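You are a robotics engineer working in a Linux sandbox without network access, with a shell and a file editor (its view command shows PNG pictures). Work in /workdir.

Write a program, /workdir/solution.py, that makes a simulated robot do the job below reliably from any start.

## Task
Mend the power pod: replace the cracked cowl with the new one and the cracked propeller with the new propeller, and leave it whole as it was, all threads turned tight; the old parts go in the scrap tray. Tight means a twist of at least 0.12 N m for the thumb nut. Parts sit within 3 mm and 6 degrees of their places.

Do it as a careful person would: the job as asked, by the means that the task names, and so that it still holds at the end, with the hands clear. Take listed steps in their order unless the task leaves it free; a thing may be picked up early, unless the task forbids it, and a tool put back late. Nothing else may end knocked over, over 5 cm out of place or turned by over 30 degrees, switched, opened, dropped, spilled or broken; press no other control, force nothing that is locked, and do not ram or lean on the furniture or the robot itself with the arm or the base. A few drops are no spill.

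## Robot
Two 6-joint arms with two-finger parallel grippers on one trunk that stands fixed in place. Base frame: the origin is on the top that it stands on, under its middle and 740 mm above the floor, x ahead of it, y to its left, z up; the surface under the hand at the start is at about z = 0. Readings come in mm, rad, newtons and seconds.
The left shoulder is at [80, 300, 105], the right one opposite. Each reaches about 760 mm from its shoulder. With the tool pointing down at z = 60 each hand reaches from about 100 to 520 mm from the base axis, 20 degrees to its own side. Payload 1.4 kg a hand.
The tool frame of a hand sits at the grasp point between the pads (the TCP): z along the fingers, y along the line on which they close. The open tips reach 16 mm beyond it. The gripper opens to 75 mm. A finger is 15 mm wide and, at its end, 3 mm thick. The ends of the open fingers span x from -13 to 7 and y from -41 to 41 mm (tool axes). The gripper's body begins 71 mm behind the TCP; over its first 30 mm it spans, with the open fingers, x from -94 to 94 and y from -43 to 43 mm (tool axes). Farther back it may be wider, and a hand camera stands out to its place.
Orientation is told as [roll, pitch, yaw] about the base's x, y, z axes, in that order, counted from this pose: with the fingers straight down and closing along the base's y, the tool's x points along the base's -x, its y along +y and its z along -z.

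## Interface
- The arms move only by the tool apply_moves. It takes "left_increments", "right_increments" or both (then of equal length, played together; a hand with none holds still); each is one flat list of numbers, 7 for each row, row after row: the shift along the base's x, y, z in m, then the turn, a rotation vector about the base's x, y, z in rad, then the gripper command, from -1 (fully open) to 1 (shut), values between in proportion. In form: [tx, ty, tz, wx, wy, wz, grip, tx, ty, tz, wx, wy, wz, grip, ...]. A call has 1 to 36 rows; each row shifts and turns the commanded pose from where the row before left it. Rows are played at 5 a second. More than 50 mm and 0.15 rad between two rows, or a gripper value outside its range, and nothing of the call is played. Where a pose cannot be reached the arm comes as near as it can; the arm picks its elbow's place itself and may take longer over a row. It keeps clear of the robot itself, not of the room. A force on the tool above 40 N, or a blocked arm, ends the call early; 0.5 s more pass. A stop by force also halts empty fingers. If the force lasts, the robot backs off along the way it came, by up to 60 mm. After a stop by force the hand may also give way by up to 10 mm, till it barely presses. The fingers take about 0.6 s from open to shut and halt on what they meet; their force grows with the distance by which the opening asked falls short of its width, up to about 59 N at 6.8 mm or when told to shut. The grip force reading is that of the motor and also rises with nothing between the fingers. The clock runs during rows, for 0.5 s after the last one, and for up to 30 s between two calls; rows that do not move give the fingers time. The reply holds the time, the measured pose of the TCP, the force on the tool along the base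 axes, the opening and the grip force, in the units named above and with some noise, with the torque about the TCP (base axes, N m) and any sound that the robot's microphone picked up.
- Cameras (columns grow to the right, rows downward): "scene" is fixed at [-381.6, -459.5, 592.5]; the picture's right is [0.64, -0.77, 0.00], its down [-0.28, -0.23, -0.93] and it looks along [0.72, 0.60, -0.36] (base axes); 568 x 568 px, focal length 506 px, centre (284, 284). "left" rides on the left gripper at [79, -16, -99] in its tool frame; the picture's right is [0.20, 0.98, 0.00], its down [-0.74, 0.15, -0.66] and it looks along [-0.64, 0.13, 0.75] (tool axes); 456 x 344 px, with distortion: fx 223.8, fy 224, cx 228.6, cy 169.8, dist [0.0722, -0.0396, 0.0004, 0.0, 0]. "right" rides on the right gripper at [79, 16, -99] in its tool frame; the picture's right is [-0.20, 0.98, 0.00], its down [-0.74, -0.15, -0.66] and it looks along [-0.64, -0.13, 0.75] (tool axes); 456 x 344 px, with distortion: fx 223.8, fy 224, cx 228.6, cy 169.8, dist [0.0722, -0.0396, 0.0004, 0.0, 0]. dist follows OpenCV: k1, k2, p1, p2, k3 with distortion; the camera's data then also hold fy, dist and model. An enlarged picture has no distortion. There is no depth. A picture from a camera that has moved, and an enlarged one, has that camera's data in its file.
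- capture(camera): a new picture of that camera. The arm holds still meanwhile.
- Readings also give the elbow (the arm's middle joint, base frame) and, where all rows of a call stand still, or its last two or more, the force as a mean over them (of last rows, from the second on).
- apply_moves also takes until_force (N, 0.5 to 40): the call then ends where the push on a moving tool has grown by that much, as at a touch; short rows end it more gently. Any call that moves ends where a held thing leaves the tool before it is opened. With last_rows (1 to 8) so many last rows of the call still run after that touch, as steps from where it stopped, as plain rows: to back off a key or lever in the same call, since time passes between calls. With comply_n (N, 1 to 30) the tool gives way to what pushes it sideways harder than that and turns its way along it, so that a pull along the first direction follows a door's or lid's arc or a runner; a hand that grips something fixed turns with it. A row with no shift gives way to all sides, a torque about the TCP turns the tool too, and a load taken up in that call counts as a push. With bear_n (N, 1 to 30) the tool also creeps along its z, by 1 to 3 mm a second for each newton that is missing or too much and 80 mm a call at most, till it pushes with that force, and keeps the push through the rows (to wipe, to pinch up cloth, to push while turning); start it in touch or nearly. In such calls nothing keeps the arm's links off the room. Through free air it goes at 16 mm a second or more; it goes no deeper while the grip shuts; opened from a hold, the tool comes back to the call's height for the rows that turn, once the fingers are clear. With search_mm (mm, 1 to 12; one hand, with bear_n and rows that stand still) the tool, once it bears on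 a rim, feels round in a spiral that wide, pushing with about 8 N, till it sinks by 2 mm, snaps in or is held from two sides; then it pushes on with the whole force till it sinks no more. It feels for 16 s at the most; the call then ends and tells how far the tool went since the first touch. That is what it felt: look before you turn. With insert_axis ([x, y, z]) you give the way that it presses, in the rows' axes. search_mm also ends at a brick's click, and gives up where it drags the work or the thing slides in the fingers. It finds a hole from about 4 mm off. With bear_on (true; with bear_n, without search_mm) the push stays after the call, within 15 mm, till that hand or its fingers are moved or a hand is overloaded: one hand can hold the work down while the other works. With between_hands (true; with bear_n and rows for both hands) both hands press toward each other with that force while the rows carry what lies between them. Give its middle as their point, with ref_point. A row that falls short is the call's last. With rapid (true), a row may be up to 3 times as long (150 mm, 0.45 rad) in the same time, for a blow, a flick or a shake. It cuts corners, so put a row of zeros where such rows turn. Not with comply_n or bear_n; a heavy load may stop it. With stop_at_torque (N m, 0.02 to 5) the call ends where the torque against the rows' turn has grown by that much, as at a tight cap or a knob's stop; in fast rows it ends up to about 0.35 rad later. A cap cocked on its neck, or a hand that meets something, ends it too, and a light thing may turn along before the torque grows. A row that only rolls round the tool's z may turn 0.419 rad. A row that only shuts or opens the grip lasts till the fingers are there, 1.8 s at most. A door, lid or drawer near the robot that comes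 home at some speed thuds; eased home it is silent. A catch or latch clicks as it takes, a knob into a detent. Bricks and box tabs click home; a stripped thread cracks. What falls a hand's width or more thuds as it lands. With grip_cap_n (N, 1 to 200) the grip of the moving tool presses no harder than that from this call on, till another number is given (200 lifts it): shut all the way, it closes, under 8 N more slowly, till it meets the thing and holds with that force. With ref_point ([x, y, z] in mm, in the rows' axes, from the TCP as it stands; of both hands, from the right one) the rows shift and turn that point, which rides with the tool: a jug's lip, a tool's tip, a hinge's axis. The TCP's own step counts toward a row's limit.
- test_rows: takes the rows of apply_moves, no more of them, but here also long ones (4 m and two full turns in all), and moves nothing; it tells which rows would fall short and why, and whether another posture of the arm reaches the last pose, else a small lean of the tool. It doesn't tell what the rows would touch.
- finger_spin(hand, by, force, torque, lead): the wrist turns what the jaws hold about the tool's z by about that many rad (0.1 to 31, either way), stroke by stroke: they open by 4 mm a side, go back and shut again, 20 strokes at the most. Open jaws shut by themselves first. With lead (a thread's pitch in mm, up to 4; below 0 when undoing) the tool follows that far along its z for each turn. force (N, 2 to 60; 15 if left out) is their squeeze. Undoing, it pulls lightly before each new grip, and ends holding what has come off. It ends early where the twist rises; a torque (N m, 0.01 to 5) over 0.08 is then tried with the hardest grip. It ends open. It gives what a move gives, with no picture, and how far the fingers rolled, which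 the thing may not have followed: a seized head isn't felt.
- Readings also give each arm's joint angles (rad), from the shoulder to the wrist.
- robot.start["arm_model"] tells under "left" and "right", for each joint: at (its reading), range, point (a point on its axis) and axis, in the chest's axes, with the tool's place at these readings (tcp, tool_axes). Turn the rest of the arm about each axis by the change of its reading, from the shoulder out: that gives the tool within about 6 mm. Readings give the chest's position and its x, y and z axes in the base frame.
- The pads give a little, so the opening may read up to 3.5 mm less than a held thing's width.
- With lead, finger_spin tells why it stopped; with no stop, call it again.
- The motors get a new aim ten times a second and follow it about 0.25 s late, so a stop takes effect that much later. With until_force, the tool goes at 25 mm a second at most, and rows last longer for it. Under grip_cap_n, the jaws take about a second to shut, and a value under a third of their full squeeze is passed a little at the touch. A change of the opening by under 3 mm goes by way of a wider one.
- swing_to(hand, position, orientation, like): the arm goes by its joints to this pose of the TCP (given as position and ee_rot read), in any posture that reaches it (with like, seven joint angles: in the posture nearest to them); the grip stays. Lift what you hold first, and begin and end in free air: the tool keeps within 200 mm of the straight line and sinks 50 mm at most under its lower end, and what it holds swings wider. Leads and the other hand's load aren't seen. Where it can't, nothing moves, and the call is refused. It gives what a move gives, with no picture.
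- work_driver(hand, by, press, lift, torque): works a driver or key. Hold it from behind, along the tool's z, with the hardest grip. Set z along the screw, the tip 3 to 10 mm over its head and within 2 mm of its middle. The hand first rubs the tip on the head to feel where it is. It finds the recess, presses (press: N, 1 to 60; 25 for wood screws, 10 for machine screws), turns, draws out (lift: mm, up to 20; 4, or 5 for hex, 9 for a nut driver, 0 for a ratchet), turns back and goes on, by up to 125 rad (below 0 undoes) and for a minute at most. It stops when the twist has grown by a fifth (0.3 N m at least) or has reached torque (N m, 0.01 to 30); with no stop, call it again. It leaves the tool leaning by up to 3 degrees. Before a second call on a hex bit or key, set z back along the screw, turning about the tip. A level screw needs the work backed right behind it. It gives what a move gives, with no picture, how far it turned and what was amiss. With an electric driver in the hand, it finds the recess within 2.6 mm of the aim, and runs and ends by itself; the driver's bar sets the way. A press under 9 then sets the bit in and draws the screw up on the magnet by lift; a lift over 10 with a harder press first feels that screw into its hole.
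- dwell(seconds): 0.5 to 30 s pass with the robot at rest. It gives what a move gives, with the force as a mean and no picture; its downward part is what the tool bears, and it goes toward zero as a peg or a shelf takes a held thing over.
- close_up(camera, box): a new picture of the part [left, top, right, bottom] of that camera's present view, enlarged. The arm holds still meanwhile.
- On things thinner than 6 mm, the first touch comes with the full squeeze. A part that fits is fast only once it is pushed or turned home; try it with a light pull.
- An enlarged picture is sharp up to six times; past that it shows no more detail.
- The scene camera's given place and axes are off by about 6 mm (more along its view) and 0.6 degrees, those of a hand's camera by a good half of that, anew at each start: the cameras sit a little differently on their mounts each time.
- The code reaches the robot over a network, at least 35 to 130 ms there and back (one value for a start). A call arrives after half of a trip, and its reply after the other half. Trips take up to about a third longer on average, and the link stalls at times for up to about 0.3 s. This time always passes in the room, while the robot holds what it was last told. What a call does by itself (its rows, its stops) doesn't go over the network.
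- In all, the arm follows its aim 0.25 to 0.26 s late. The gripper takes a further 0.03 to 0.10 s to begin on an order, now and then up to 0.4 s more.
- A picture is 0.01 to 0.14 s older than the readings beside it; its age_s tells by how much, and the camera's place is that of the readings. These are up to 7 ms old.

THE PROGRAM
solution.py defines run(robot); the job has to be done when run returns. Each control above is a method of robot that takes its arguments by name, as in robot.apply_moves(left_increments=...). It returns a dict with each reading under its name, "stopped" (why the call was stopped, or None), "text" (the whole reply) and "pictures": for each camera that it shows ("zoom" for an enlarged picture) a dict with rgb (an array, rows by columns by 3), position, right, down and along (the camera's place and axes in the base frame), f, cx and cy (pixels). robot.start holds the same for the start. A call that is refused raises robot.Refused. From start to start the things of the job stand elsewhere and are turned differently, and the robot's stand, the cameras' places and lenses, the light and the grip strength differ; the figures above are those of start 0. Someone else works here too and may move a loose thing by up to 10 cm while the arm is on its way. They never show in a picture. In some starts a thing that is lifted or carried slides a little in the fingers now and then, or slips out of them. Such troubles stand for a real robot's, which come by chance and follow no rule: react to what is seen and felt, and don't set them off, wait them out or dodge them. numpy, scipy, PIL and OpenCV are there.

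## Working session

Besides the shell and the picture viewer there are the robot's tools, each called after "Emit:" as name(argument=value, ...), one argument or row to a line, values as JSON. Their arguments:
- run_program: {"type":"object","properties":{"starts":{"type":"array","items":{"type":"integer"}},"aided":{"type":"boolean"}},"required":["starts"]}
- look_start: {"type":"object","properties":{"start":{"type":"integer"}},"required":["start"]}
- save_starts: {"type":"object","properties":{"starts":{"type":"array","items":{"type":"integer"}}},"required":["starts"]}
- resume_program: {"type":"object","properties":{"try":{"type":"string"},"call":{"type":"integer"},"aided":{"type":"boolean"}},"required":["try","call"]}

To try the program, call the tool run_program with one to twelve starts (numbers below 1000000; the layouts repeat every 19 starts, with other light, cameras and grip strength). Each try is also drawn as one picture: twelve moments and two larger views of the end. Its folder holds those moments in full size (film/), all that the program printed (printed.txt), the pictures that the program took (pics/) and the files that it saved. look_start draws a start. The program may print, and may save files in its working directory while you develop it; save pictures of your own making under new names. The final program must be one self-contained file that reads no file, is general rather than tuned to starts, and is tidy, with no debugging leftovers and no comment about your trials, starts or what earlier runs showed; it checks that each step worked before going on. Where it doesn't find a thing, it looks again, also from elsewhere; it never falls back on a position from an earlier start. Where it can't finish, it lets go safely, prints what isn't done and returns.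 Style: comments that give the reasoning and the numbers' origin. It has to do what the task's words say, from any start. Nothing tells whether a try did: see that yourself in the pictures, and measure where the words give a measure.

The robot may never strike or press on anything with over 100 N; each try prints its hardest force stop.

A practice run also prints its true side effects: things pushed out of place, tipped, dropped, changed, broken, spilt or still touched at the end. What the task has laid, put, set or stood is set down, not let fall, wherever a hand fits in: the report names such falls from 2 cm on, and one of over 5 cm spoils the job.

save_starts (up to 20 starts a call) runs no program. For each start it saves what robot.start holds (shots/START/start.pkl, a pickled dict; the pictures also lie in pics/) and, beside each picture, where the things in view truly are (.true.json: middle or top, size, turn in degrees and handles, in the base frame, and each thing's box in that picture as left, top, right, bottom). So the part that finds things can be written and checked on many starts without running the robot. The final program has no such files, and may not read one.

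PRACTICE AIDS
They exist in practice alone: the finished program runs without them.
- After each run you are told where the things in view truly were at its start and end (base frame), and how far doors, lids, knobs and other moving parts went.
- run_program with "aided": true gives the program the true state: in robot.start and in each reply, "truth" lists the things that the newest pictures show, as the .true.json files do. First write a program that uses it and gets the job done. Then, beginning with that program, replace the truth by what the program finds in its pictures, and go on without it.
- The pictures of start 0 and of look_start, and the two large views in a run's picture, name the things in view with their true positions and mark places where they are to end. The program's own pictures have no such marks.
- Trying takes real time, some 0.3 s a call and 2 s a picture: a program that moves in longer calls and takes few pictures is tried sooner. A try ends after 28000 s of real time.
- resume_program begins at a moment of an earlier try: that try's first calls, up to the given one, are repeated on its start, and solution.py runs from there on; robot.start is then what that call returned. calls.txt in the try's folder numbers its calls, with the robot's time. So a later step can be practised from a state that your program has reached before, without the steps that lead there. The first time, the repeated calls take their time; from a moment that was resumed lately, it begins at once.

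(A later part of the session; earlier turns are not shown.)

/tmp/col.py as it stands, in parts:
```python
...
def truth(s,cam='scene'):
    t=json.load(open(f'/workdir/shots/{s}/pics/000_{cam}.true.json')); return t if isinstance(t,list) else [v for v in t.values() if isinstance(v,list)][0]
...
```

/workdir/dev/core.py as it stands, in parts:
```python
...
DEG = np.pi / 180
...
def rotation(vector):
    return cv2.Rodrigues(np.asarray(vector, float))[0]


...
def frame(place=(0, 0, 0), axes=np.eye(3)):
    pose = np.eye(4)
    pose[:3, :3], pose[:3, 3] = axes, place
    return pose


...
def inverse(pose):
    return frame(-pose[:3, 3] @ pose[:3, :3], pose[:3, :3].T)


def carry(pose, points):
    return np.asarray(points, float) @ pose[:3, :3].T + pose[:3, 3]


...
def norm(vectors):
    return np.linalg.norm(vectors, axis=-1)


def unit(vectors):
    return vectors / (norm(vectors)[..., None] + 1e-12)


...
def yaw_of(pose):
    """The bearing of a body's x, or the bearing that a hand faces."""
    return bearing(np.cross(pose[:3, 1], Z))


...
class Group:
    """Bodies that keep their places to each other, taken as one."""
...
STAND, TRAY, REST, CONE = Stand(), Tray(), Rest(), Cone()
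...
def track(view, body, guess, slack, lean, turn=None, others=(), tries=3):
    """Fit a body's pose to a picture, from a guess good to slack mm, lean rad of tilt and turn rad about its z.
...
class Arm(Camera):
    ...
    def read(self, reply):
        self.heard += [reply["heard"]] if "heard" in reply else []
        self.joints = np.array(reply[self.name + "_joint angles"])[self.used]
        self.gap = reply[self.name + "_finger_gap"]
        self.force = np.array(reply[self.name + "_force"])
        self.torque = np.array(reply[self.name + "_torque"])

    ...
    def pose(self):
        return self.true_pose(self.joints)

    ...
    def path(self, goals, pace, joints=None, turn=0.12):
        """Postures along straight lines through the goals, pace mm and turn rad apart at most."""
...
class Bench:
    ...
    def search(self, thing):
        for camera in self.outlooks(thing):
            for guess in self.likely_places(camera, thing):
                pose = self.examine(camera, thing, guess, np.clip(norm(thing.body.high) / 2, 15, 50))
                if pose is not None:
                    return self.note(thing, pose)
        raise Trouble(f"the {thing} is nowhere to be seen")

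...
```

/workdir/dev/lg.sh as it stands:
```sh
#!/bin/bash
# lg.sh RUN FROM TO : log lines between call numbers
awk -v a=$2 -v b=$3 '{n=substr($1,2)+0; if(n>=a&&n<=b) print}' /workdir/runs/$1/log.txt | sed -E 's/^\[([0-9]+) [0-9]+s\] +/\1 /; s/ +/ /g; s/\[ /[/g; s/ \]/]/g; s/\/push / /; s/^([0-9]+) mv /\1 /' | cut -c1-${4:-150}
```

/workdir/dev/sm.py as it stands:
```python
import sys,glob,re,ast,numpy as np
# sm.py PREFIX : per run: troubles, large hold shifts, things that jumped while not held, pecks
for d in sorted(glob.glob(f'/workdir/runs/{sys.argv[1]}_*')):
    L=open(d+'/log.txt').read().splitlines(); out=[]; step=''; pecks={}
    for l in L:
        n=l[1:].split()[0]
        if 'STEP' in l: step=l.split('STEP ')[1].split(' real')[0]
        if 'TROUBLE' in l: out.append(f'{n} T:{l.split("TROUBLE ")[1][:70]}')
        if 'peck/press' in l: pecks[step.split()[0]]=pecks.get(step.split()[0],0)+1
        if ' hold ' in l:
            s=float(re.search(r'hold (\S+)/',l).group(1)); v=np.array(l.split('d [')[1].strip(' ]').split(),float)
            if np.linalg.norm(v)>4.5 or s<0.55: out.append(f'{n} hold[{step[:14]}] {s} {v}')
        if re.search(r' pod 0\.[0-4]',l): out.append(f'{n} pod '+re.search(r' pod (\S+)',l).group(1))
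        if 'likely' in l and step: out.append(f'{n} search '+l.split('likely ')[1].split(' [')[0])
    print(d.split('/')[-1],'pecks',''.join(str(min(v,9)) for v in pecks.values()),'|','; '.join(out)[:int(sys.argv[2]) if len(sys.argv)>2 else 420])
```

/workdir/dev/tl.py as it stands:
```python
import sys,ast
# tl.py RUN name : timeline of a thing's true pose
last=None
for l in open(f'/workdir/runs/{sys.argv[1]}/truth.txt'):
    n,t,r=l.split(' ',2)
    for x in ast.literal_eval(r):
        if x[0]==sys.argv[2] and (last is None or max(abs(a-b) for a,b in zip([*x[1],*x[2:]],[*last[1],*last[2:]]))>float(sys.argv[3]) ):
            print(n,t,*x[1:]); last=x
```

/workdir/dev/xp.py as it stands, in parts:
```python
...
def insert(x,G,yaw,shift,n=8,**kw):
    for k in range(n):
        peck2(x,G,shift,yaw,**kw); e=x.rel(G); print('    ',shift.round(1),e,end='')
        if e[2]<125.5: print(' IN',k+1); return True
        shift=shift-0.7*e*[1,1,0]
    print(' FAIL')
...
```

Emit:
run_program(
  starts=[6,15,201,1003,1011,2022,3037,4040,5058,60007,70111,812345],
  aided=true,
)

```text
start 6: the program ran to its end; ended at 574 s after 349 calls; force stops 0; side effects: none; picture: runs/034_start6/film.png
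truly, at the start (base frame, mm): new cowl middle [378.0, 476.0, 26.0], turned 68.0 degrees; spinner backplate middle [367.0, 305.0, 95.0], turned -90.0 degrees; new propeller middle [248.0, 444.0, 20.0], turned -114.0 degrees; spinner cone middle [367.0, 305.0, 124.0], turned -90.0 degrees; cracked cowl middle [367.0, 305.0, 62.0], turned -90.0 degrees; cracked propeller middle [367.0, 305.0, 103.0], turned -90.0 degrees; scrap top [296.0, 142.0, 4.0], turned -104.0 degrees; red plug middle [434.0, -275.0, 6.0], turned -90.0 degrees; orange plug middle [430.0, -330.0, 6.0], turned -90.0 degrees; red plug middle [434.0, -215.0, 6.0], turned -90.0 degrees; red lead middle [313.0, -245.0, 3.0]; black plug middle [434.0, -160.0, 6.0], turned -90.0 degrees; leaflet middle [590.0, 379.0, 133.0], turned -91.0 degrees; scrap tray middle [296.0, 142.0, 15.0], turned -104.0 degrees; black lead middle [313.0, -130.0, 3.0]; black plug middle [434.0, -100.0, 6.0], turned -90.0 degrees
truly, at the end (base frame, mm): new cowl middle [367.0, 305.0, 62.0], turned 39.0 degrees; spinner backplate middle [367.0, 305.0, 95.0], turned -87.0 degrees; new propeller middle [367.0, 305.0, 103.0], turned -90.0 degrees; thick washer middle [367.0, 304.0, 111.0], turned -131.0 degrees; thumb nut middle [367.0, 305.0, 119.0], turned 50.0 degrees; spinner cone middle [367.0, 305.0, 124.0], turned -90.0 degrees; cracked cowl middle [359.0, 146.0, 30.0], turned -119.0 degrees; cracked propeller middle [282.0, 105.0, 9.0], turned 166.0 degrees; scrap top [296.0, 143.0, 4.0], turned -104.0 degrees; red plug middle [434.0, -275.0, 6.0], turned -90.0 degrees; orange plug middle [430.0, -330.0, 6.0], turned -90.0 degrees; red plug middle [434.0, -215.0, 6.0], turned -90.0 degrees; red lead middle [313.0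, -245.0, 3.0]; black plug middle [434.0, -160.0, 6.0], turned -90.0 degrees; propeller rest middle [247.0, 444.0, 12.0], turned -114.0 degrees; black lead middle [313.0, -130.0, 3.0]

start 15: the program ran to its end; ended at 640 s after 376 calls; force stops 0; side effects: none; picture: runs/034_start15/film.png
truly, at the start (base frame, mm): new cowl middle [228.0, 103.0, 26.0], turned 145.0 degrees; spinner backplate middle [317.0, 55.0, 95.0], turned -90.0 degrees; new propeller middle [265.0, 308.0, 20.0], turned -63.0 degrees; spinner cone middle [317.0, 55.0, 124.0], turned -90.0 degrees; cracked cowl middle [317.0, 55.0, 62.0], turned -90.0 degrees; cracked propeller middle [317.0, 55.0, 103.0], turned -90.0 degrees; scrap top [418.0, -213.0, 4.0], turned -96.0 degrees; black plug middle [384.0, -350.0, 6.0], turned -90.0 degrees; scrap tray middle [418.0, -213.0, 15.0], turned -96.0 degrees; black plug middle [384.0, -410.0, 6.0], turned -90.0 degrees; propeller rest middle [265.0, 308.0, 12.0], turned -63.0 degrees; black lead middle [263.0, -380.0, 3.0]; red plug middle [384.0, -465.0, 6.0], turned -90.0 degrees; leaflet middle [536.0, 123.0, 133.0], turned -98.0 degrees; red plug middle [384.0, -525.0, 6.0], turned -90.0 degrees; red lead middle [263.0, -495.0, 3.0]
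truly, at the end (base frame, mm): new cowl middle [317.0, 55.0, 62.0], turned 151.0 degrees; spinner backplate middle [316.0, 55.0, 95.0], turned -111.0 degrees; new propeller middle [316.0, 55.0, 103.0], turned 90.0 degrees; thick washer middle [317.0, 55.0, 111.0], turned -89.0 degrees; thumb nut middle [317.0, 55.0, 119.0], turned -98.0 degrees; spinner cone middle [317.0, 55.0, 124.0], turned -90.0 degrees; cracked cowl middle [353.0, -191.0, 30.0], turned -124.0 degrees; cracked propeller middle [411.0, -254.0, 9.0], turned 175.0 degrees; scrap top [418.0, -213.0, 4.0], turned -96.0 degrees; black lead middle [263.0, -380.0, 3.0]; propeller rest middle [264.0, 308.0, 12.0], turned -63.0 degrees; red lead middle [263.0, -495.0, 3.0]; black plug middle [384.0, -410.0, 6.0], turned -90.0 degrees; black plug middle [384.0, -350.0, 6.0], turned -90.0 degrees; red plug middle [384.0, -465.0, 6.0], turned -90.0 degrees; red plug middle [384.0, -525.0, 6.0], turned -90.0 degrees

start 201: the program ran to its end; ended at 637 s after 363 calls; force stops 0; side effects: none; picture: runs/034_start201/film.png
truly, at the start (base frame, mm): new cowl middle [421.0, 177.0, 26.0], turned 29.0 degrees; spinner backplate middle [317.0, 55.0, 95.0], turned -90.0 degrees; new propeller middle [169.0, 185.0, 20.0], turned -82.0 degrees; spinner cone middle [317.0, 55.0, 124.0], turned -90.0 degrees; cracked cowl middle [317.0, 55.0, 62.0], turned -90.0 degrees; cracked propeller middle [317.0, 55.0, 103.0], turned -90.0 degrees; scrap top [412.0, -228.0, 4.0], turned -87.0 degrees; black plug middle [384.0, -350.0, 6.0], turned -90.0 degrees; scrap tray middle [412.0, -228.0, 15.0], turned -87.0 degrees; black plug middle [384.0, -410.0, 6.0], turned -90.0 degrees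; black lead middle [263.0, -380.0, 3.0]; red plug middle [384.0, -465.0, 6.0], turned -90.0 degrees; red plug middle [384.0, -525.0, 6.0], turned -90.0 degrees; leaflet middle [616.0, 135.0, 133.0], turned -90.0 degrees; red lead middle [263.0, -495.0, 3.0]; propeller rest middle [169.0, 185.0, 12.0], turned -82.0 degrees
truly, at the end (base frame, mm): new cowl middle [317.0, 55.0, 62.0], turned 4.0 degrees; spinner backplate middle [317.0, 55.0, 95.0], turned -87.0 degrees; new propeller middle [317.0, 55.0, 103.0], turned -90.0 degrees; thick washer middle [317.0, 55.0, 111.0], turned -90.0 degrees; thumb nut middle [317.0, 55.0, 119.0], turned -157.0 degrees; spinner cone middle [317.0, 55.0, 124.0], turned 89.0 degrees; cracked cowl middle [342.0, -213.0, 30.0], turned -127.0 degrees; cracked propeller middle [413.0, -267.0, 9.0], turned -177.0 degrees; scrap top [412.0, -228.0, 4.0], turned -87.0 degrees; black lead middle [263.0, -380.0, 3.0]; red lead middle [263.0, -495.0, 3.0]; black plug middle [384.0, -410.0, 6.0], turned -90.0 degrees; black plug middle [384.0, -350.0, 6.0], turned -90.0 degrees; red plug middle [384.0, -465.0, 6.0], turned -90.0 degrees; red plug middle [384.0, -525.0, 6.0], turned -90.0 degrees; propeller rest middle [169.0, 185.0, 12.0], turned -82.0 degrees

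start 1003: the program ran to its end; ended at 601 s after 370 calls; force stops 0; side effects: none; picture: runs/034_start1003/film.png
truly, at the start (base frame, mm): new cowl middle [228.0, 103.0, 26.0], turned 145.0 degrees; spinner backplate middle [317.0, 55.0, 95.0], turned -90.0 degrees; new propeller middle [265.0, 308.0, 20.0], turned -63.0 degrees; spinner cone middle [317.0, 55.0, 124.0], turned -90.0 degrees; cracked cowl middle [317.0, 55.0, 62.0], turned -90.0 degrees; cracked propeller middle [317.0, 55.0, 103.0], turned -90.0 degrees; scrap top [418.0, -213.0, 4.0], turned -96.0 degrees; black plug middle [384.0, -350.0, 6.0], turned -90.0 degrees; scrap tray middle [418.0, -213.0, 15.0], turned -96.0 degrees; black plug middle [384.0, -410.0, 6.0], turned -90.0 degrees; propeller rest middle [265.0, 308.0, 12.0], turned -63.0 degrees; black lead middle [263.0, -380.0, 3.0]; red plug middle [384.0, -465.0, 6.0], turned -90.0 degrees; leaflet middle [536.0, 123.0, 133.0], turned -98.0 degrees; red plug middle [384.0, -525.0, 6.0], turned -90.0 degrees; red lead middle [263.0, -495.0, 3.0]
truly, at the end (base frame, mm): new cowl middle [316.0, 55.0, 62.0], turned 152.0 degrees; spinner backplate middle [317.0, 55.0, 95.0], turned -110.0 degrees; new propeller middle [317.0, 54.0, 103.0], turned 90.0 degrees; thick washer middle [317.0, 56.0, 111.0], turned -131.0 degrees; thumb nut middle [317.0, 55.0, 119.0], turned 10.0 degrees; spinner cone middle [317.0, 55.0, 124.0], turned -90.0 degrees; cracked cowl middle [347.0, -191.0, 30.0], turned -123.0 degrees; cracked propeller middle [411.0, -255.0, 9.0], turned 174.0 degrees; scrap top [418.0, -213.0, 4.0], turned -96.0 degrees; black lead middle [263.0, -380.0, 3.0]; propeller rest middle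 [262.0, 306.0, 12.0], turned -63.0 degrees; red lead middle [263.0, -495.0, 3.0]; black plug middle [384.0, -410.0, 6.0], turned -90.0 degrees; black plug middle [384.0, -350.0, 6.0], turned -90.0 degrees; red plug middle [384.0, -465.0, 6.0], turned -90.0 degrees; red plug middle [384.0, -525.0, 6.0], turned -90.0 degrees

start 1011: the program ran to its end; ended at 749 s after 426 calls; force stops 0; side effects: none; picture: runs/034_start1011/film.png
truly, at the start (base frame, mm): new cowl middle [233.0, 479.0, 26.0], turned -133.0 degrees; spinner backplate middle [367.0, 305.0, 95.0], turned -90.0 degrees; new propeller middle [342.0, 523.0, 20.0], turned -109.0 degrees; spinner cone middle [367.0, 305.0, 124.0], turned -90.0 degrees; cracked cowl middle [367.0, 305.0, 62.0], turned -90.0 degrees; cracked propeller middle [367.0, 305.0, 103.0], turned -90.0 degrees; scrap top [458.0, 98.0, 4.0], turned -91.0 degrees; red plug middle [434.0, -275.0, 6.0], turned -90.0 degrees; orange plug middle [430.0, -330.0, 6.0], turned -90.0 degrees; red plug middle [434.0, -215.0, 6.0], turned -90.0 degrees; red lead middle [313.0, -245.0, 3.0]; black plug middle [434.0, -160.0, 6.0], turned -90.0 degrees; black lead middle [313.0, -130.0, 3.0]; black plug middle [434.0, -100.0, 6.0], turned -90.0 degrees; scrap tray middle [458.0, 98.0, 15.0], turned -91.0 degrees; leaflet middle [612.0, 419.0, 133.0], turned -92.0 degrees
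truly, at the end (base frame, mm): new cowl middle [367.0, 305.0, 62.0], turned -180.0 degrees; spinner backplate middle [368.0, 305.0, 95.0], turned -90.0 degrees; new propeller middle [367.0, 305.0, 103.0], turned -90.0 degrees; thick washer middle [367.0, 306.0, 111.0], turned -90.0 degrees; thumb nut middle [367.0, 305.0, 119.0], turned -150.0 degrees; spinner cone middle [367.0, 305.0, 124.0], turned -90.0 degrees; cracked cowl middle [391.0, 119.0, 30.0], turned -119.0 degrees; cracked propeller middle [454.0, 55.0, 9.0], turned 179.0 degrees; scrap top [458.0, 98.0, 4.0], turned -91.0 degrees; red plug middle [434.0, -275.0, 6.0], turned -90.0 degrees; orange plug middle [430.0, -330.0, 6.0], turned -90.0 degrees; red plug middle [434.0, -215.0, 6.0], turned -90.0 degrees; red lead middle [313.0, -245.0, 3.0]; black plug middle [434.0, -160.0, 6.0], turned -90.0 degrees; black lead middle [313.0, -130.0, 3.0]; black plug middle [434.0, -100.0, 6.0], turned -90.0 degrees
Trouble with the new propeller: the new propeller does not go on.

start 2022: the program ran to its end; ended at 559 s after 342 calls; force stops 0; side effects: none; picture: runs/034_start2022/film.png
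truly, at the start (base frame, mm): new cowl middle [369.0, 439.0, 26.0], turned 21.0 degrees; spinner backplate middle [367.0, 305.0, 95.0], turned -90.0 degrees; new propeller middle [211.0, 425.0, 20.0], turned -65.0 degrees; spinner cone middle [367.0, 305.0, 124.0], turned -90.0 degrees; cracked cowl middle [367.0, 305.0, 62.0], turned -90.0 degrees; cracked propeller middle [367.0, 305.0, 103.0], turned -90.0 degrees; scrap top [329.0, 125.0, 4.0], turned -87.0 degrees; red plug middle [434.0, -275.0, 6.0], turned -90.0 degrees; orange plug middle [430.0, -330.0, 6.0], turned -90.0 degrees; red plug middle [434.0, -215.0, 6.0], turned -90.0 degrees; red lead middle [313.0, -245.0, 3.0]; black plug middle [434.0, -160.0, 6.0], turned -90.0 degrees; black lead middle [313.0, -130.0, 3.0]; propeller rest middle [211.0, 425.0, 12.0], turned -65.0 degrees; black plug middle [434.0, -100.0, 6.0], turned -90.0 degrees; wiring chart middle [699.0, -435.0, 173.0], turned -90.0 degrees
truly, at the end (base frame, mm): new cowl middle [367.0, 305.0, 62.0], turned -3.0 degrees; spinner backplate middle [367.0, 305.0, 95.0], turned -152.0 degrees; new propeller middle [367.0, 305.0, 103.0], turned -91.0 degrees; thick washer middle [367.0, 305.0, 111.0], turned -155.0 degrees; thumb nut middle [367.0, 305.0, 119.0], turned -149.0 degrees; spinner cone middle [367.0, 305.0, 124.0], turned -90.0 degrees; cracked cowl middle [325.0, 103.0, 30.0], turned -128.0 degrees; cracked propeller middle [324.0, 158.0, 9.0], turned -178.0 degrees; scrap top [329.0, 124.0, 4.0], turned -87.0 degrees; red plug middle [434.0, -275.0, 6.0], turned -90.0 degrees; orange plug middle [430.0, -330.0, 6.0], turned -90.0 degrees; red plug middle [434.0, -215.0, 6.0], turned -90.0 degrees; red lead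 middle [313.0, -245.0, 3.0]; black plug middle [434.0, -160.0, 6.0], turned -90.0 degrees; propeller rest middle [211.0, 426.0, 12.0], turned -65.0 degrees; black lead middle [313.0, -130.0, 3.0]

start 3037: the program ran to its end; ended at 634 s after 391 calls; force stops 0; side effects: none; picture: runs/034_start3037/film.png
truly, at the start (base frame, mm): new cowl middle [171.0, 159.0, 26.0], turned 32.0 degrees; spinner backplate middle [317.0, 55.0, 95.0], turned -90.0 degrees; new propeller middle [314.0, 237.0, 20.0], turned -76.0 degrees; spinner cone middle [317.0, 55.0, 124.0], turned -90.0 degrees; cracked cowl middle [317.0, 55.0, 62.0], turned -90.0 degrees; cracked propeller middle [317.0, 55.0, 103.0], turned -90.0 degrees; scrap top [440.0, -196.0, 4.0], turned -82.0 degrees; black plug middle [384.0, -350.0, 6.0], turned -90.0 degrees; propeller rest middle [314.0, 237.0, 12.0], turned -76.0 degrees; scrap tray middle [440.0, -196.0, 15.0], turned -82.0 degrees; black plug middle [384.0, -410.0, 6.0], turned -90.0 degrees; black lead middle [263.0, -380.0, 3.0]; red plug middle [384.0, -465.0, 6.0], turned -90.0 degrees; leaflet middle [539.0, 141.0, 133.0], turned -93.0 degrees; red plug middle [384.0, -525.0, 6.0], turned -90.0 degrees; red lead middle [263.0, -495.0, 3.0]
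truly, at the end (base frame, mm): new cowl middle [317.0, 55.0, 62.0], turned 19.0 degrees; spinner backplate middle [317.0, 55.0, 95.0], turned -91.0 degrees; new propeller middle [317.0, 55.0, 103.0], turned 89.0 degrees; thick washer middle [316.0, 55.0, 111.0], turned -90.0 degrees; thumb nut middle [317.0, 55.0, 119.0], turned -155.0 degrees; spinner cone middle [317.0, 55.0, 124.0], turned -90.0 degrees; cracked cowl middle [363.0, -191.0, 30.0], turned -124.0 degrees; cracked propeller middle [439.0, -239.0, 9.0], turned -172.0 degrees; scrap top [440.0, -196.0, 4.0], turned -82.0 degrees; black lead middle [263.0, -380.0, 3.0]; red lead middle [263.0, -495.0, 3.0]; black plug middle [384.0, -410.0, 6.0], turned -90.0 degrees; black plug middle [384.0, -350.0, 6.0], turned -90.0 degrees; red plug middle [384.0, -465.0, 6.0], turned -90.0 degrees; propeller rest middle [313.0, 237.0, 12.0], turned -76.0 degrees; red plug middle [384.0, -525.0, 6.0], turned -90.0 degrees

start 4040: the program ran to its end; ended at 592 s after 355 calls; force stops 0; side effects: none; picture: runs/034_start4040/film.png
truly, at the start (base frame, mm): new cowl middle [380.0, 541.0, 26.0], turned -22.0 degrees; spinner backplate middle [367.0, 305.0, 95.0], turned -90.0 degrees; new propeller middle [210.0, 493.0, 20.0], turned -82.0 degrees; spinner cone middle [367.0, 305.0, 124.0], turned -90.0 degrees; cracked cowl middle [367.0, 305.0, 62.0], turned -90.0 degrees; cracked propeller middle [367.0, 305.0, 103.0], turned -90.0 degrees; scrap top [334.0, 134.0, 4.0], turned -78.0 degrees; red plug middle [434.0, -275.0, 6.0], turned -90.0 degrees; orange plug middle [430.0, -330.0, 6.0], turned -90.0 degrees; red plug middle [434.0, -215.0, 6.0], turned -90.0 degrees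; red lead middle [313.0, -245.0, 3.0]; black plug middle [434.0, -160.0, 6.0], turned -90.0 degrees; scrap tray middle [334.0, 134.0, 15.0], turned -78.0 degrees; black lead middle [313.0, -130.0, 3.0]; black plug middle [434.0, -100.0, 6.0], turned -90.0 degrees; leaflet middle [621.0, 396.0, 133.0], turned -98.0 degrees
truly, at the end (base frame, mm): new cowl middle [367.0, 306.0, 62.0], turned -57.0 degrees; spinner backplate middle [367.0, 305.0, 95.0], turned -131.0 degrees; new propeller middle [367.0, 304.0, 103.0], turned -90.0 degrees; thick washer middle [367.0, 305.0, 111.0], turned -130.0 degrees; thumb nut middle [367.0, 305.0, 119.0], turned 49.0 degrees; spinner cone middle [367.0, 305.0, 124.0], turned -90.0 degrees; cracked cowl middle [328.0, 113.0, 30.0], turned -125.0 degrees; cracked propeller middle [323.0, 170.0, 9.0], turned -168.0 degrees; scrap top [334.0, 134.0, 4.0], turned -78.0 degrees; red plug middle [434.0, -275.0, 6.0], turned -90.0 degrees; orange plug middle [430.0, -330.0, 6.0], turned -90.0 degrees; red plug middle [434.0, -215.0, 6.0], turned -90.0 degrees; red lead middle [313.0, -245.0, 3.0]; black plug middle [434.0, -160.0, 6.0], turned -90.0 degrees; black lead middle [313.0, -130.0, 3.0]; propeller rest middle [209.0, 492.0, 12.0], turned -82.0 degrees

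start 5058: the program ran to its end; ended at 558 s after 342 calls; force stops 0; side effects: none; picture: runs/034_start5058/film.png
truly, at the start (base frame, mm): new cowl middle [233.0, 479.0, 26.0], turned -133.0 degrees; spinner backplate middle [367.0, 305.0, 95.0], turned -90.0 degrees; new propeller middle [342.0, 523.0, 20.0], turned -109.0 degrees; spinner cone middle [367.0, 305.0, 124.0], turned -90.0 degrees; cracked cowl middle [367.0, 305.0, 62.0], turned -90.0 degrees; cracked propeller middle [367.0, 305.0, 103.0], turned -90.0 degrees; scrap top [458.0, 98.0, 4.0], turned -91.0 degrees; red plug middle [434.0, -275.0, 6.0], turned -90.0 degrees; orange plug middle [430.0, -330.0, 6.0], turned -90.0 degrees; red plug middle [434.0, -215.0, 6.0], turned -90.0 degrees; red lead middle [313.0, -245.0, 3.0]; black plug middle [434.0, -160.0, 6.0], turned -90.0 degrees; black lead middle [313.0, -130.0, 3.0]; black plug middle [434.0, -100.0, 6.0], turned -90.0 degrees; scrap tray middle [458.0, 98.0, 15.0], turned -91.0 degrees; leaflet middle [612.0, 419.0, 133.0], turned -92.0 degrees
truly, at the end (base frame, mm): new cowl middle [367.0, 305.0, 62.0], turned -178.0 degrees; spinner backplate middle [367.0, 305.0, 95.0], turned -90.0 degrees; new propeller middle [367.0, 305.0, 103.0], turned -90.0 degrees; thick washer middle [366.0, 305.0, 111.0], turned -111.0 degrees; thumb nut middle [367.0, 305.0, 119.0], turned -144.0 degrees; spinner cone middle [367.0, 305.0, 124.0], turned -90.0 degrees; cracked cowl middle [381.0, 77.0, 30.0], turned -126.0 degrees; cracked propeller middle [453.0, 137.0, 9.0], turned 179.0 degrees; scrap top [458.0, 98.0, 4.0], turned -91.0 degrees; red plug middle [434.0, -275.0, 6.0], turned -90.0 degrees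; orange plug middle [430.0, -330.0, 6.0], turned -90.0 degrees; red plug middle [434.0, -215.0, 6.0], turned -90.0 degrees; red lead middle [313.0, -245.0, 3.0]; black plug middle [434.0, -160.0, 6.0], turned -90.0 degrees; black lead middle [313.0, -130.0, 3.0]; black plug middle [434.0, -100.0, 6.0], turned -90.0 degrees

start 60007: the program ran to its end; ended at 613 s after 367 calls; force stops 0; side effects: none; picture: runs/034_start60007/film.png
truly, at the start (base frame, mm): new cowl middle [229.0, 68.0, 26.0], turned -41.0 degrees; spinner backplate middle [317.0, 55.0, 95.0], turned -90.0 degrees; new propeller middle [232.0, 280.0, 20.0], turned -73.0 degrees; spinner cone middle [317.0, 55.0, 124.0], turned -90.0 degrees; cracked cowl middle [317.0, 55.0, 62.0], turned -90.0 degrees; cracked propeller middle [317.0, 55.0, 103.0], turned -90.0 degrees; black plug middle [384.0, -350.0, 6.0], turned -90.0 degrees; leaflet middle [532.0, 209.0, 133.0], turned -99.0 degrees; black plug middle [384.0, -410.0, 6.0], turned -90.0 degrees; scrap tray middle [261.0, -240.0, 15.0], turned -93.0 degrees; propeller rest middle [232.0, 280.0, 12.0], turned -73.0 degrees; black lead middle [263.0, -380.0, 3.0]; red plug middle [384.0, -465.0, 6.0], turned -90.0 degrees; red plug middle [384.0, -525.0, 6.0], turned -90.0 degrees; red lead middle [263.0, -495.0, 3.0]
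truly, at the end (base frame, mm): new cowl middle [317.0, 55.0, 62.0], turned -10.0 degrees; spinner backplate middle [317.0, 55.0, 95.0], turned -115.0 degrees; new propeller middle [317.0, 55.0, 103.0], turned 89.0 degrees; thick washer middle [317.0, 55.0, 111.0], turned -136.0 degrees; thumb nut middle [317.0, 55.0, 119.0], turned -157.0 degrees; spinner cone middle [317.0, 55.0, 124.0], turned -90.0 degrees; cracked cowl middle [318.0, -270.0, 30.0], turned -137.0 degrees; cracked propeller middle [257.0, -209.0, 9.0], turned 177.0 degrees; black lead middle [263.0, -380.0, 3.0]; red lead middle [263.0, -495.0, 3.0]; propeller rest middle [230.0, 280.0, 12.0], turned -73.0 degrees; black plug middle [384.0, -410.0, 6.0], turned -90.0 degrees; black plug middle [384.0, -350.0, 6.0], turned -90.0 degrees; red plug middle [384.0, -465.0, 6.0], turned -90.0 degrees; scrap tray middle [261.0, -242.0, 15.0], turned -93.0 degrees; red plug middle [384.0, -525.0, 6.0], turned -90.0 degrees

start 70111: the program ran to its end; ended at 595 s after 358 calls; force stops 0; side effects: none; picture: runs/034_start70111/film.png
truly, at the start (base frame, mm): new cowl middle [417.0, 441.0, 26.0], turned -155.0 degrees; spinner backplate middle [367.0, 305.0, 95.0], turned -90.0 degrees; new propeller middle [253.0, 534.0, 20.0], turned -77.0 degrees; spinner cone middle [367.0, 305.0, 124.0], turned -90.0 degrees; cracked cowl middle [367.0, 305.0, 62.0], turned -90.0 degrees; cracked propeller middle [367.0, 305.0, 103.0], turned -90.0 degrees; scrap top [483.0, 133.0, 4.0], turned -98.0 degrees; red plug middle [434.0, -275.0, 6.0], turned -90.0 degrees; orange plug middle [430.0, -330.0, 6.0], turned -90.0 degrees; red plug middle [434.0, -215.0, 6.0], turned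 -90.0 degrees; red lead middle [313.0, -245.0, 3.0]; black plug middle [434.0, -160.0, 6.0], turned -90.0 degrees; scrap tray middle [483.0, 133.0, 15.0], turned -98.0 degrees; black lead middle [313.0, -130.0, 3.0]; black plug middle [434.0, -100.0, 6.0], turned -90.0 degrees; leaflet middle [657.0, 460.0, 133.0], turned -93.0 degrees
truly, at the end (base frame, mm): new cowl middle [367.0, 305.0, 62.0], turned -176.0 degrees; spinner backplate middle [367.0, 305.0, 95.0], turned -152.0 degrees; new propeller middle [367.0, 304.0, 103.0], turned -90.0 degrees; thick washer middle [367.0, 305.0, 111.0], turned -156.0 degrees; thumb nut middle [367.0, 305.0, 119.0], turned 49.0 degrees; spinner cone middle [367.0, 305.0, 124.0], turned -90.0 degrees; cracked cowl middle [410.0, 125.0, 30.0], turned -116.0 degrees; cracked propeller middle [488.0, 171.0, 9.0], turned 172.0 degrees; scrap top [483.0, 133.0, 4.0], turned -98.0 degrees; red plug middle [434.0, -275.0, 6.0], turned -90.0 degrees; orange plug middle [430.0, -330.0, 6.0], turned -90.0 degrees; red plug middle [434.0, -215.0, 6.0], turned -90.0 degrees; red lead middle [313.0, -245.0, 3.0]; black plug middle [434.0, -160.0, 6.0], turned -90.0 degrees; black lead middle [313.0, -130.0, 3.0]; black plug middle [434.0, -100.0, 6.0], turned -90.0 degrees

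start 812345: the program ran to its end; ended at 713 s after 423 calls; force stops 0; side effects: none; picture: runs/034_start812345/film.png
truly, at the start (base frame, mm): new cowl middle [375.0, 544.0, 26.0], turned -18.0 degrees; spinner backplate middle [367.0, 305.0, 95.0], turned -90.0 degrees; new propeller middle [254.0, 390.0, 20.0], turned -63.0 degrees; spinner cone middle [367.0, 305.0, 124.0], turned -90.0 degrees; cracked cowl middle [367.0, 305.0, 62.0], turned -90.0 degrees; cracked propeller middle [367.0, 305.0, 103.0], turned -90.0 degrees; scrap top [460.0, 107.0, 4.0], turned -91.0 degrees; red plug middle [434.0, -275.0, 6.0], turned -90.0 degrees; orange plug middle [430.0, -330.0, 6.0], turned -90.0 degrees; red plug middle [434.0, -215.0, 6.0], turned -90.0 degrees; red lead middle [313.0, -245.0, 3.0]; black plug middle [434.0, -160.0, 6.0], turned -90.0 degrees; propeller rest middle [254.0, 390.0, 12.0], turned -63.0 degrees; black lead middle [313.0, -130.0, 3.0]; scrap tray middle [460.0, 107.0, 15.0], turned -91.0 degrees; black plug middle [434.0, -100.0, 6.0], turned -90.0 degrees
truly, at the end (base frame, mm): new cowl middle [367.0, 305.0, 62.0], turned -54.0 degrees; spinner backplate middle [367.0, 305.0, 95.0], turned -89.0 degrees; new propeller middle [367.0, 305.0, 103.0], turned -90.0 degrees; thick washer middle [367.0, 304.0, 111.0], turned -90.0 degrees; thumb nut middle [367.0, 305.0, 119.0], turned -154.0 degrees; spinner cone middle [367.0, 305.0, 124.0], turned -90.0 degrees; cracked cowl middle [395.0, 89.0, 30.0], turned -123.0 degrees; cracked propeller middle [463.0, 145.0, 9.0], turned -1.0 degrees; scrap top [460.0, 107.0, 4.0], turned -91.0 degrees; red plug middle [434.0, -275.0, 6.0], turned -90.0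 degrees; orange plug middle [430.0, -330.0, 6.0], turned -90.0 degrees; red plug middle [434.0, -215.0, 6.0], turned -90.0 degrees; red lead middle [313.0, -245.0, 3.0]; black plug middle [434.0, -160.0, 6.0], turned -90.0 degrees; propeller rest middle [254.0, 390.0, 12.0], turned -63.0 degrees; black lead middle [313.0, -130.0, 3.0]
```

```bash
cd /workdir; python3 dev/sm.py 034; n=$(grep "STEP 8" runs/034_start1011/log.txt | sed -E 's/^\[([0-9]+).*/\1/'); dev/lg.sh 034_start1011 $n $((n+60)) 165 | grep -v "put_on/peck [0-9]"; python3 dev/tl.py 034_start1011 'new propeller' 0.9 | awk -v n=$n '$1>n && $1<n+56' | cut -d' ' -f1,3- | tr -d ' ' | sed 's/\.0//g' | tr '\n' ' '
```

```text
034_start1003 pecks 111111 | 
034_start1011 pecks 119111 | 256 T:the new propeller does not go on
034_start15 pecks 111111 | 
034_start201 pecks 121111 | 269 hold[10 thumb nut o] 0.78 [ 3.5 -2.  -2.4]; 344 search left cone
034_start2022 pecks 111111 | 
034_start3037 pecks 111141 | 
034_start4040 pecks 111211 | 265 hold[10 thumb nut o] 0.69 [ 4.2  0.2 -2.6]
034_start5058 pecks 111111 | 
034_start6 pecks 111111 | 
034_start60007 pecks 111111 | 173 search right scrap tray; 176 search scene scrap tray; 180 search right scrap tray
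034_start70111 pecks 111111 | 265 hold[10 thumb nut o] 0.71 [ 4.3  0.7 -2.1]
034_start812345 pecks 121221 | 
201 release/move 5 [369.4 304.5 135.4] [1.5 0.1 0.7] F [-2.8 -0.4 -0.9] Tz 0.02 gap 56.8 
201 STEP 8 new propeller on the pod real 493
201 PLAN new propeller on the pod [343.3 521.6 32.8] [0. 0. 71.5]
202 fetch/approach/travel 20 [343.5 522.1 64.7] [-0.2 0. 71.3] F [1.8 2.9 1.] Tz 0.02 gap 26.8 
203 fit 40 ex left new propeller 0.94/184 [343.8 522.3 19.1] [0.3 0.1 -19.2] d [0.4 0.7 4.1]
203 -> [343.8 522.3 19.1] [0. 0. -19.2] TRUE [342.0, 523.0] z[15.0, 24.0] yaw -109.0 tilt 0
204 fetch/move 4 [344.4 523.3 46.] [-0. -0.1 71.2] F [0. 0.6 0.8] Tz 0.01 gap 26.8 
205 settle/move 4 [344.3 521.4 35.8] [0.3 0.4 70.9] F [-0.2 0.3 0.2] Tz 0.0 gap 26.8 
206 fetch/grip 1 [344.3 522.4 35.5] [0.1 0.3 70.7] F [0.7 0.7 2.4] Tz 0.05 gap 16.9 
207 fetch/lift 7 [344.1 521.8 56.7] [0.7 1.1 70.6] F [-0.8 -0.2 -0.8] Tz 0.03 gap 16.9 
208 put_on/travel 17 [368.9 303.8 163.8] [-0.3 0.2 89.2] F [0.4 0. 1.] Tz 0.01 gap 16.9 
209 fit 41 hold 0.82/103 [368.1 304.2 147.2] [1.9 0.3 -0.8] d [-0.9 0.6 -0.3]
209 grasp [-2.1 -0.1 16.9] [-2.2 0.7 90.] room [368.1 304.2 147.2] [1.9 0.3 -0.8] TRUE [367.0, 308.0] z[146.0, 157.0] yaw -90.0 tilt 1
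210 fit 42 pod 0.89/197 [368.2 302.4 -1.] [0.1 -0.4 -0.7] d [-0.2 -1.2 -1.]
211 peck/move 5 [369.8 305.3 146.3] [-0.1 1.3 89.5] F [2.5 -0.1 1.8] Tz 0.0 gap 16.9 
213 peck/press 18 [368.3 300.4 145.4] [-2. 2.6 88.8] F [0.4 -1.1 6.5] Tz -0.05 gap 16.9 
216 peck/press 18 [368.7 301.1 145.] [-1.7 2.1 89.6] F [1.2 1.5 6.6] Tz -0.03 gap 16.9 
219 peck/press 18 [368. 304.2 145.1] [-1.5 2.1 88.8] F [1.5 0.6 4.9] Tz -0.08 gap 16.9 
222 peck/press 18 [368.6 300.9 145.2] [-1.6 1.8 89.3] F [1.4 0.2 4.9] Tz -0.03 gap 16.9 
224 peck/move 2 [368.4 301.4 151.6] [-0.6 2. 89.5] F [-0.5 0. -1.2] Tz -0.02 gap 16.9 
225 fit 43 hold 0.80/98 [367.3 301.8 133.7] [0.8 0.5 -0.4] d [-1.3 -1.6 -0.2]
225 grasp [-2.6 -0.1 17.4] [-2.9 1.2 89.9] room [367.3 301.8 133.7] [0.8 0.5 -0.4] TRUE [366.0, 303.0] z[131.0, 144.0] yaw -90.0 tilt 2
226 fit 44 pod 0.91/210 [368.2 304.7 0.4] [0.1 -0.1 -0.4] d [-0.2 1.1 0.4]
227 peck/move 2 [369.1 304.9 151.] [-0.9 2.4 89.3] F [0.8 -0.2 -1.4] Tz 0.01 gap 16.9 
229 peck/press 18 [367. 302. 144.5] [-2.3 2.9 88.9] F [2.5 0.2 6.2] Tz -0.05 gap 16.9 
232 peck/press 18 [366.9 301.5 145.3] [-1.7 2.9 89.4] F [2.3 0.2 5.4] Tz -0.03 gap 16.9 
235 peck/press 18 [368.7 302.2 145.1] [-2.2 2.7 89.1] F [-0.6 0.8 4.3] Tz 0.0 gap 16.9 
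238 peck/press 18 [367.2 303.9 144.6] [-1.9 3. 89.2] F [1.1 1.5 4.5] Tz -0.02 gap 16.9 
240 peck/move 2 [369.1 302.2 152.4] [-1.2 3.1 89.6] F [-1.7 -0.7 -1.] Tz 0.01 gap 16.9 
241 fit 45 hold 0.84/104 [368. 302.2 134.5] [-0.1 0.2 -0.3] d [-1.6 -1.6 -0.4]
241 grasp [-2.6 -0. 17.3] [-3.1 1.4 89.9] room [368. 302.2 134.5] [-0.1 0.2 -0.3] TRUE [366.0, 305.0] z[131.0, 148.0] yaw -90.0 tilt 3
242 fit 46 pod 0.91/210 [368.5 303. -0.4] [0. 0. -0.6] d [0.1 -0.6 -0.4]
243 peck/move 2 [368.1 304.3 150.4] [-0.9 2.7 89.3] F [0.7 1.2 0.] Tz 0.01 gap 16.9 
245 peck/press 18 [368.1 301.9 144.8] [-2.7 2.7 88.9] F [0.5 -0.9 6.1] Tz -0.01 gap 16.9 
248 peck/press 18 [368.7 299.2 145.1] [-2.4 2.7 89.1] F [-3.8 -0.7 2.6] Tz -0.01 gap 16.9 
251 peck/press 18 [365. 304.1 145.1] [-2.1 3.1 89.1] F [-0.2 -0.5 3.8] Tz -0.03 gap 16.9 
254 peck/press 18 [368.5 300.5 145.8] [-2.3 3. 89.1] F [0.9 0.3 5.9] Tz 0.01 gap 16.9 
256 peck/move 2 [367.6 301.3 152.] [-1.4 3.2 89.3] F [-1.5 -1.2 -0.9] Tz -0.02 gap 16.9 
256 TROUBLE the new propeller does not go on
256 RECOVER
258 recover/set_down/travel 13 [232.4 457.5 133.2] [-1.1 2.5 42.1] F [0.1 0.3 -0.5] Tz 0.01 gap 16.9 
259 fit 47 hold 0.84/104 [233.1 458.6 115.3] [0.9 -0. -47.7] d [-0.9 0.1 -0.5]
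259 grasp [-3.3 -0.1 18.1] [-3.5 1.1 89.9] room [233.1 458.6 115.3] [0.9 -0. -47.7] TRUE [230.0, 459.0] z[110.0, 124.0] yaw -137.0 tilt 2
260 shares [0. 100.]
260 free True [234.7 457.4] on the table
261 set_down/move 9 [234.3 457.7 26.7] [-1. 3.2 42.1] F [-0.6 0.1 0.2] Tz -0.01 gap 16.9 
206[342,523,20]-1091 207[343,524,40]-1091 208[367,308,152]-901 211[366,306,132]-901 212[365,303,133]-902 213[365,302,132]-913 214[366,302,138]-913 215[365,304,137]-902 216[366,303,132]-903 217[365,302,137]-902 218[364,305,134]-902 219[365,306,132]-912 220[364,305,137]-902 221[364,304,135]-902 222[366,303,132]-903 223[366,303,136]-902 224[366,303,138]-902 227[366,308,137]-902 228[363,306,133]-902 229[364,305,132]-914 230[365,305,137]-903 231[364,306,136]-903 232[363,304,132]-903 233[365,304,136]-902 234[364,304,136]-902 235[365,304,132]-903 236[365,304,139]-903 237[364,306,136]-902 238[364,306,132]-903 239[364,305,136]-903 240[366,305,139]-903 243[365,307,137]-902 244[364,306,133]-902 245[365,305,132]-904 246[365,304,136]-903 247[365,303,136]-903 248[366,301,132]-903 249[365,302,136]-903 250[362,305,133]-902 251[362,306,132]-903 252[366,306,137]-903 253[365,303,135]-903 254[365,302,132]-903 255[364,302,137]-903 256[364,303,139]-903 
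```

```bash
cd /workdir/dev; cat > /tmp/a.py <<'EOF'
import sys,pickle,glob,re; sys.path.insert(0,'/workdir/dev')
from core import *
import core
from multiprocessing import Pool
np.set_printoptions(precision=2,suppress=True,linewidth=200)
def nums(s): return np.array(re.findall(r'-?\d+\.?\d*',s),float)
def load(d,n):
    tag,v,b,g,f,a,k=pickle.load(open(d+f'/fits/{n:03d}.pkl','rb')); v.rgb=v.rgb.astype(np.float32); return v,b,g,f,a
items=[]
for d in sorted(glob.glob('/workdir/runs/03[34]_*')):
    L=open(d+'/log.txt').read().splitlines(); step=0
    pod=np.array([367,305.]) if any('[367.0, 305.0' in l for l in open(d+'/truth.txt').readlines()[:2]) else np.array([317,55.])
    for i,l in enumerate(L):
        if 'STEP' in l: step=int(l.split('STEP ')[1].split()[0]); first=True
        if ' grasp ' in l and 'TRUE' in l and i+1<len(L) and ' pod ' in L[i+1] and 'fit' in L[i+1] and step>=6 and first:
            first=False
            items.append((d,step,int(re.search(r'fit (\d+)',L[i-1]).group(1)),int(re.search(r'fit (\d+)',L[i+1]).group(1)),nums(l.split('room')[1].split('TRUE')[0]),nums(l.split('TRUE')[1])[:2]-pod))
def work(it):
    d,step,nh,npod,room,true=it
    v,b,g,f,a=load(d,npod); vh,bh,gh,fh,_=load(d,nh)
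    c=room[:3]+fh.pose[:3,2]*bh.height/2
    tool=v.blockers[0][1]; ax=rotation(-yaw_of(tool)*Z)[:2,:2]
    out=[]
    def err(pose,z): return ax@((c-carry(pose,(0,0,z)))[:2]-true)
    out.append(err(f.pose,0))     # as now: move model so that the stand fits
    out.append(err(f.pose,c[2]))
    others=a[3]
    for lean in (1.0,2.0):
        f2=track(v,b,g,5,lean*DEG,lean*DEG,others=others,tries=2); out.append(err(f2.pose,c[2]))
    top=Group([m for m in b.members[1:]]); oth=list(others)+[(STAND,f.pose)]
    f3=track(v,top,f.pose,3,0.1*DEG,None,others=oth,tries=1); out.append(err(f3.pose,c[2]))
    return step,np.array(out),f3.share,f3.count,d
if __name__=='__main__':
    with Pool(8) as p: R=p.map(work,items)
    pickle.dump(R,open('/tmp/R.pkl','wb'))
    for s in range(6,12):
        E=np.array([r[1] for r in R if r[0]==s]); print(s,len(E),'mean',E.mean(0).round(1).tolist(),'\n     rms',np.sqrt((E**2).mean(0)).round(1).tolist(),'max',norm(E).max(0).round(1), 'top share',np.percentile([r[2] for r in R if r[0]==s],[0,50]), np.median([r[3] for r in R if r[0]==s]))
    for r in R:
        if '1011' in r[4] and r[0]==8: print(r[1].round(1).tolist())
EOF
nproc; time python3 /tmp/a.py
```

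```text
2
6 23 mean [[0.1, 0.2], [-0.1, -0.1], [-0.2, -0.2], [-0.3, -0.2], [-0.1, -0.1]] 
     rms [[0.7, 0.5], [0.5, 0.4], [0.5, 0.4], [0.6, 0.4], [0.5, 0.3]] max [1.4 1.3 1.4 1.7 1.3] top share [0.47 0.58] 91.51811936190401
7 23 mean [[-0.5, -0.1], [-0.6, -0.2], [-0.7, -0.2], [-0.7, -0.2], [-0.4, -0.2]] 
     rms [[0.9, 0.4], [0.8, 0.4], [0.8, 0.5], [0.8, 0.5], [0.7, 0.5]] max [2.5 1.8 1.7 1.6 1.8] top share [0.74 0.86] 158.84738242950522
8 23 mean [[-0.3, -0.0], [-0.0, -0.0], [0.0, -0.0], [0.1, -0.0], [-0.1, -0.0]] 
     rms [[0.8, 0.6], [0.8, 0.6], [0.8, 0.6], [0.9, 0.6], [0.7, 0.6]] max [2.1 1.7 2.  2.2 1.8] top share [0.67 0.81] 100.0
9 23 mean [[-0.4, -0.1], [-0.4, -0.3], [-0.2, -0.3], [-0.2, -0.3], [-0.3, -0.3]] 
     rms [[0.9, 0.8], [0.8, 0.6], [0.9, 0.6], [0.9, 0.6], [0.8, 0.6]] max [2.2 1.8 1.7 1.8 1.9] top share [0.5  0.76] 121.80927358184465
10 23 mean [[-0.6, -0.2], [-0.4, -0.1], [-0.3, -0.0], [-0.3, -0.0], [-0.3, -0.0]] 
     rms [[1.2, 0.7], [0.9, 0.6], [0.9, 0.6], [0.9, 0.6], [0.9, 0.6]] max [3.3 2.1 2.2 2.2 2.1] top share [0.62 0.76] 191.8074015380782
11 23 mean [[0.1, -0.2], [0.2, -0.2], [0.1, -0.2], [0.2, -0.2], [0.2, -0.2]] 
     rms [[0.9, 0.7], [0.8, 0.6], [0.8, 0.6], [0.8, 0.7], [0.8, 0.6]] max [2.7 2.6 2.5 2.5 2.3] top share [0.56 0.76] 137.50174730687866
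[[-1.4, 0.1], [-1.0, -0.9], [-0.9, -1.0], [-0.9, -1.0], [-1.1, -0.9]]
real	0m22.451s
user	0m42.249s
sys	0m1.234s
```

```bash
cd /workdir/dev; cat > /tmp/b.py <<'EOF'
import sys,pickle,glob,re; sys.path.insert(0,'/workdir/dev')
from core import *
np.set_printoptions(precision=1,suppress=True,linewidth=200)
from collections import defaultdict
D=defaultdict(list)
for d in sorted(glob.glob('/workdir/runs/03[34]_*')):
    L=open(d+'/log.txt').read().splitlines()
    for i,l in enumerate(L):
        if 'STEP' in l: step=int(l.split('STEP ')[1].split()[0]); first=True
        if ' grasp ' in l and 'TRUE' in l and first and 'fit' in L[i-1]:
            first=False
            n=int(re.search(r'fit (\d+)',L[i-1]).group(1)); tag,v,b,g,f,a,k=pickle.load(open(d+f'/fits/{n:03d}.pkl','rb'))
            tool=v.blockers[0][1]; y=tool[:3,1]; z=f.pose[:3,2]; zg=g[:3,2]
            zc=unit(z-(z@y)*y); zgc=unit(zg-(zg@y)*y)
            tip=np.degrees(np.cross(zgc,zc)@y)
            D[step].append([np.degrees(z@y),np.degrees(zg@y),tip,*np.degrees(np.arccos([z[2],zc[2],zg[2],zgc[2]])),float(l.split('tilt')[1]),(inverse(tool)@f.pose@frame(b.height/2*Z))[1,3]])
for s in sorted(D):
    A=np.array(D[s]); print(s,len(A),'roll fit mean/sd',A[:,0].mean().round(1),A[:,0].std().round(1),'guess',A[:,1].std().round(1),'tip',A[:,2].mean().round(1),A[:,2].std().round(1),'| tilt rms err fit/constr/guess/guessconstr',np.sqrt(((A[:,3:7]-A[:,7:8])**2).mean(0)).round(2).tolist(),'true',A[:,7].mean().round(1),'y',A[:,8].mean().round(1),A[:,8].std().round(1))
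EOF
python3 /tmp/b.py
```

```text
0 24 roll fit mean/sd -0.2 0.4 guess 0.1 tip -0.3 0.8 | tilt rms err fit/constr/guess/guessconstr [0.7, 0.65, 0.55, 0.55] true 0.5 y 0.1 0.3
1 24 roll fit mean/sd 0.3 0.5 guess 0.3 tip 1.8 5.2 | tilt rms err fit/constr/guess/guessconstr [0.98, 0.96, 6.0, 5.99] true 0.8 y 0.3 0.3
2 24 roll fit mean/sd -0.1 0.4 guess 0.2 tip -0.5 0.8 | tilt rms err fit/constr/guess/guessconstr [0.73, 0.79, 0.66, 0.65] true 0.8 y 0.1 0.2
3 24 roll fit mean/sd 0.0 0.3 guess 0.2 tip -0.2 1.6 | tilt rms err fit/constr/guess/guessconstr [0.62, 0.63, 1.72, 1.71] true 0.6 y -0.0 0.3
4 23 roll fit mean/sd -0.0 0.7 guess 0.2 tip -0.1 0.3 | tilt rms err fit/constr/guess/guessconstr [0.77, 0.97, 1.11, 1.09] true 1.0 y 0.1 0.2
5 23 roll fit mean/sd 0.0 0.2 guess 0.1 tip 0.2 0.2 | tilt rms err fit/constr/guess/guessconstr [0.55, 0.55, 0.63, 0.62] true 1.0 y -0.0 0.2
6 23 roll fit mean/sd -0.4 0.4 guess 0.1 tip -0.0 0.2 | tilt rms err fit/constr/guess/guessconstr [0.38, 0.46, 0.47, 0.48] true 0.9 y 0.1 0.2
7 23 roll fit mean/sd 0.1 0.7 guess 0.2 tip -0.4 0.3 | tilt rms err fit/constr/guess/guessconstr [0.32, 0.47, 0.83, 0.79] true 2.1 y 0.1 0.2
8 23 roll fit mean/sd -0.5 0.6 guess 0.2 tip -1.0 0.9 | tilt rms err fit/constr/guess/guessconstr [0.9, 0.89, 0.6, 0.64] true 1.0 y 0.2 0.2
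9 23 roll fit mean/sd -0.2 0.4 guess 0.2 tip -0.7 0.7 | tilt rms err fit/constr/guess/guessconstr [0.75, 0.78, 0.56, 0.54] true 1.7 y 0.1 0.2
10 23 roll fit mean/sd -0.1 0.7 guess 0.2 tip 0.7 5.6 | tilt rms err fit/constr/guess/guessconstr [1.14, 1.11, 6.03, 6.03] true 1.7 y 0.3 0.2
11 23 roll fit mean/sd 0.1 0.7 guess 0.1 tip -0.1 0.8 | tilt rms err fit/constr/guess/guessconstr [0.55, 0.59, 0.57, 0.59] true 1.0 y 0.2 0.3
```

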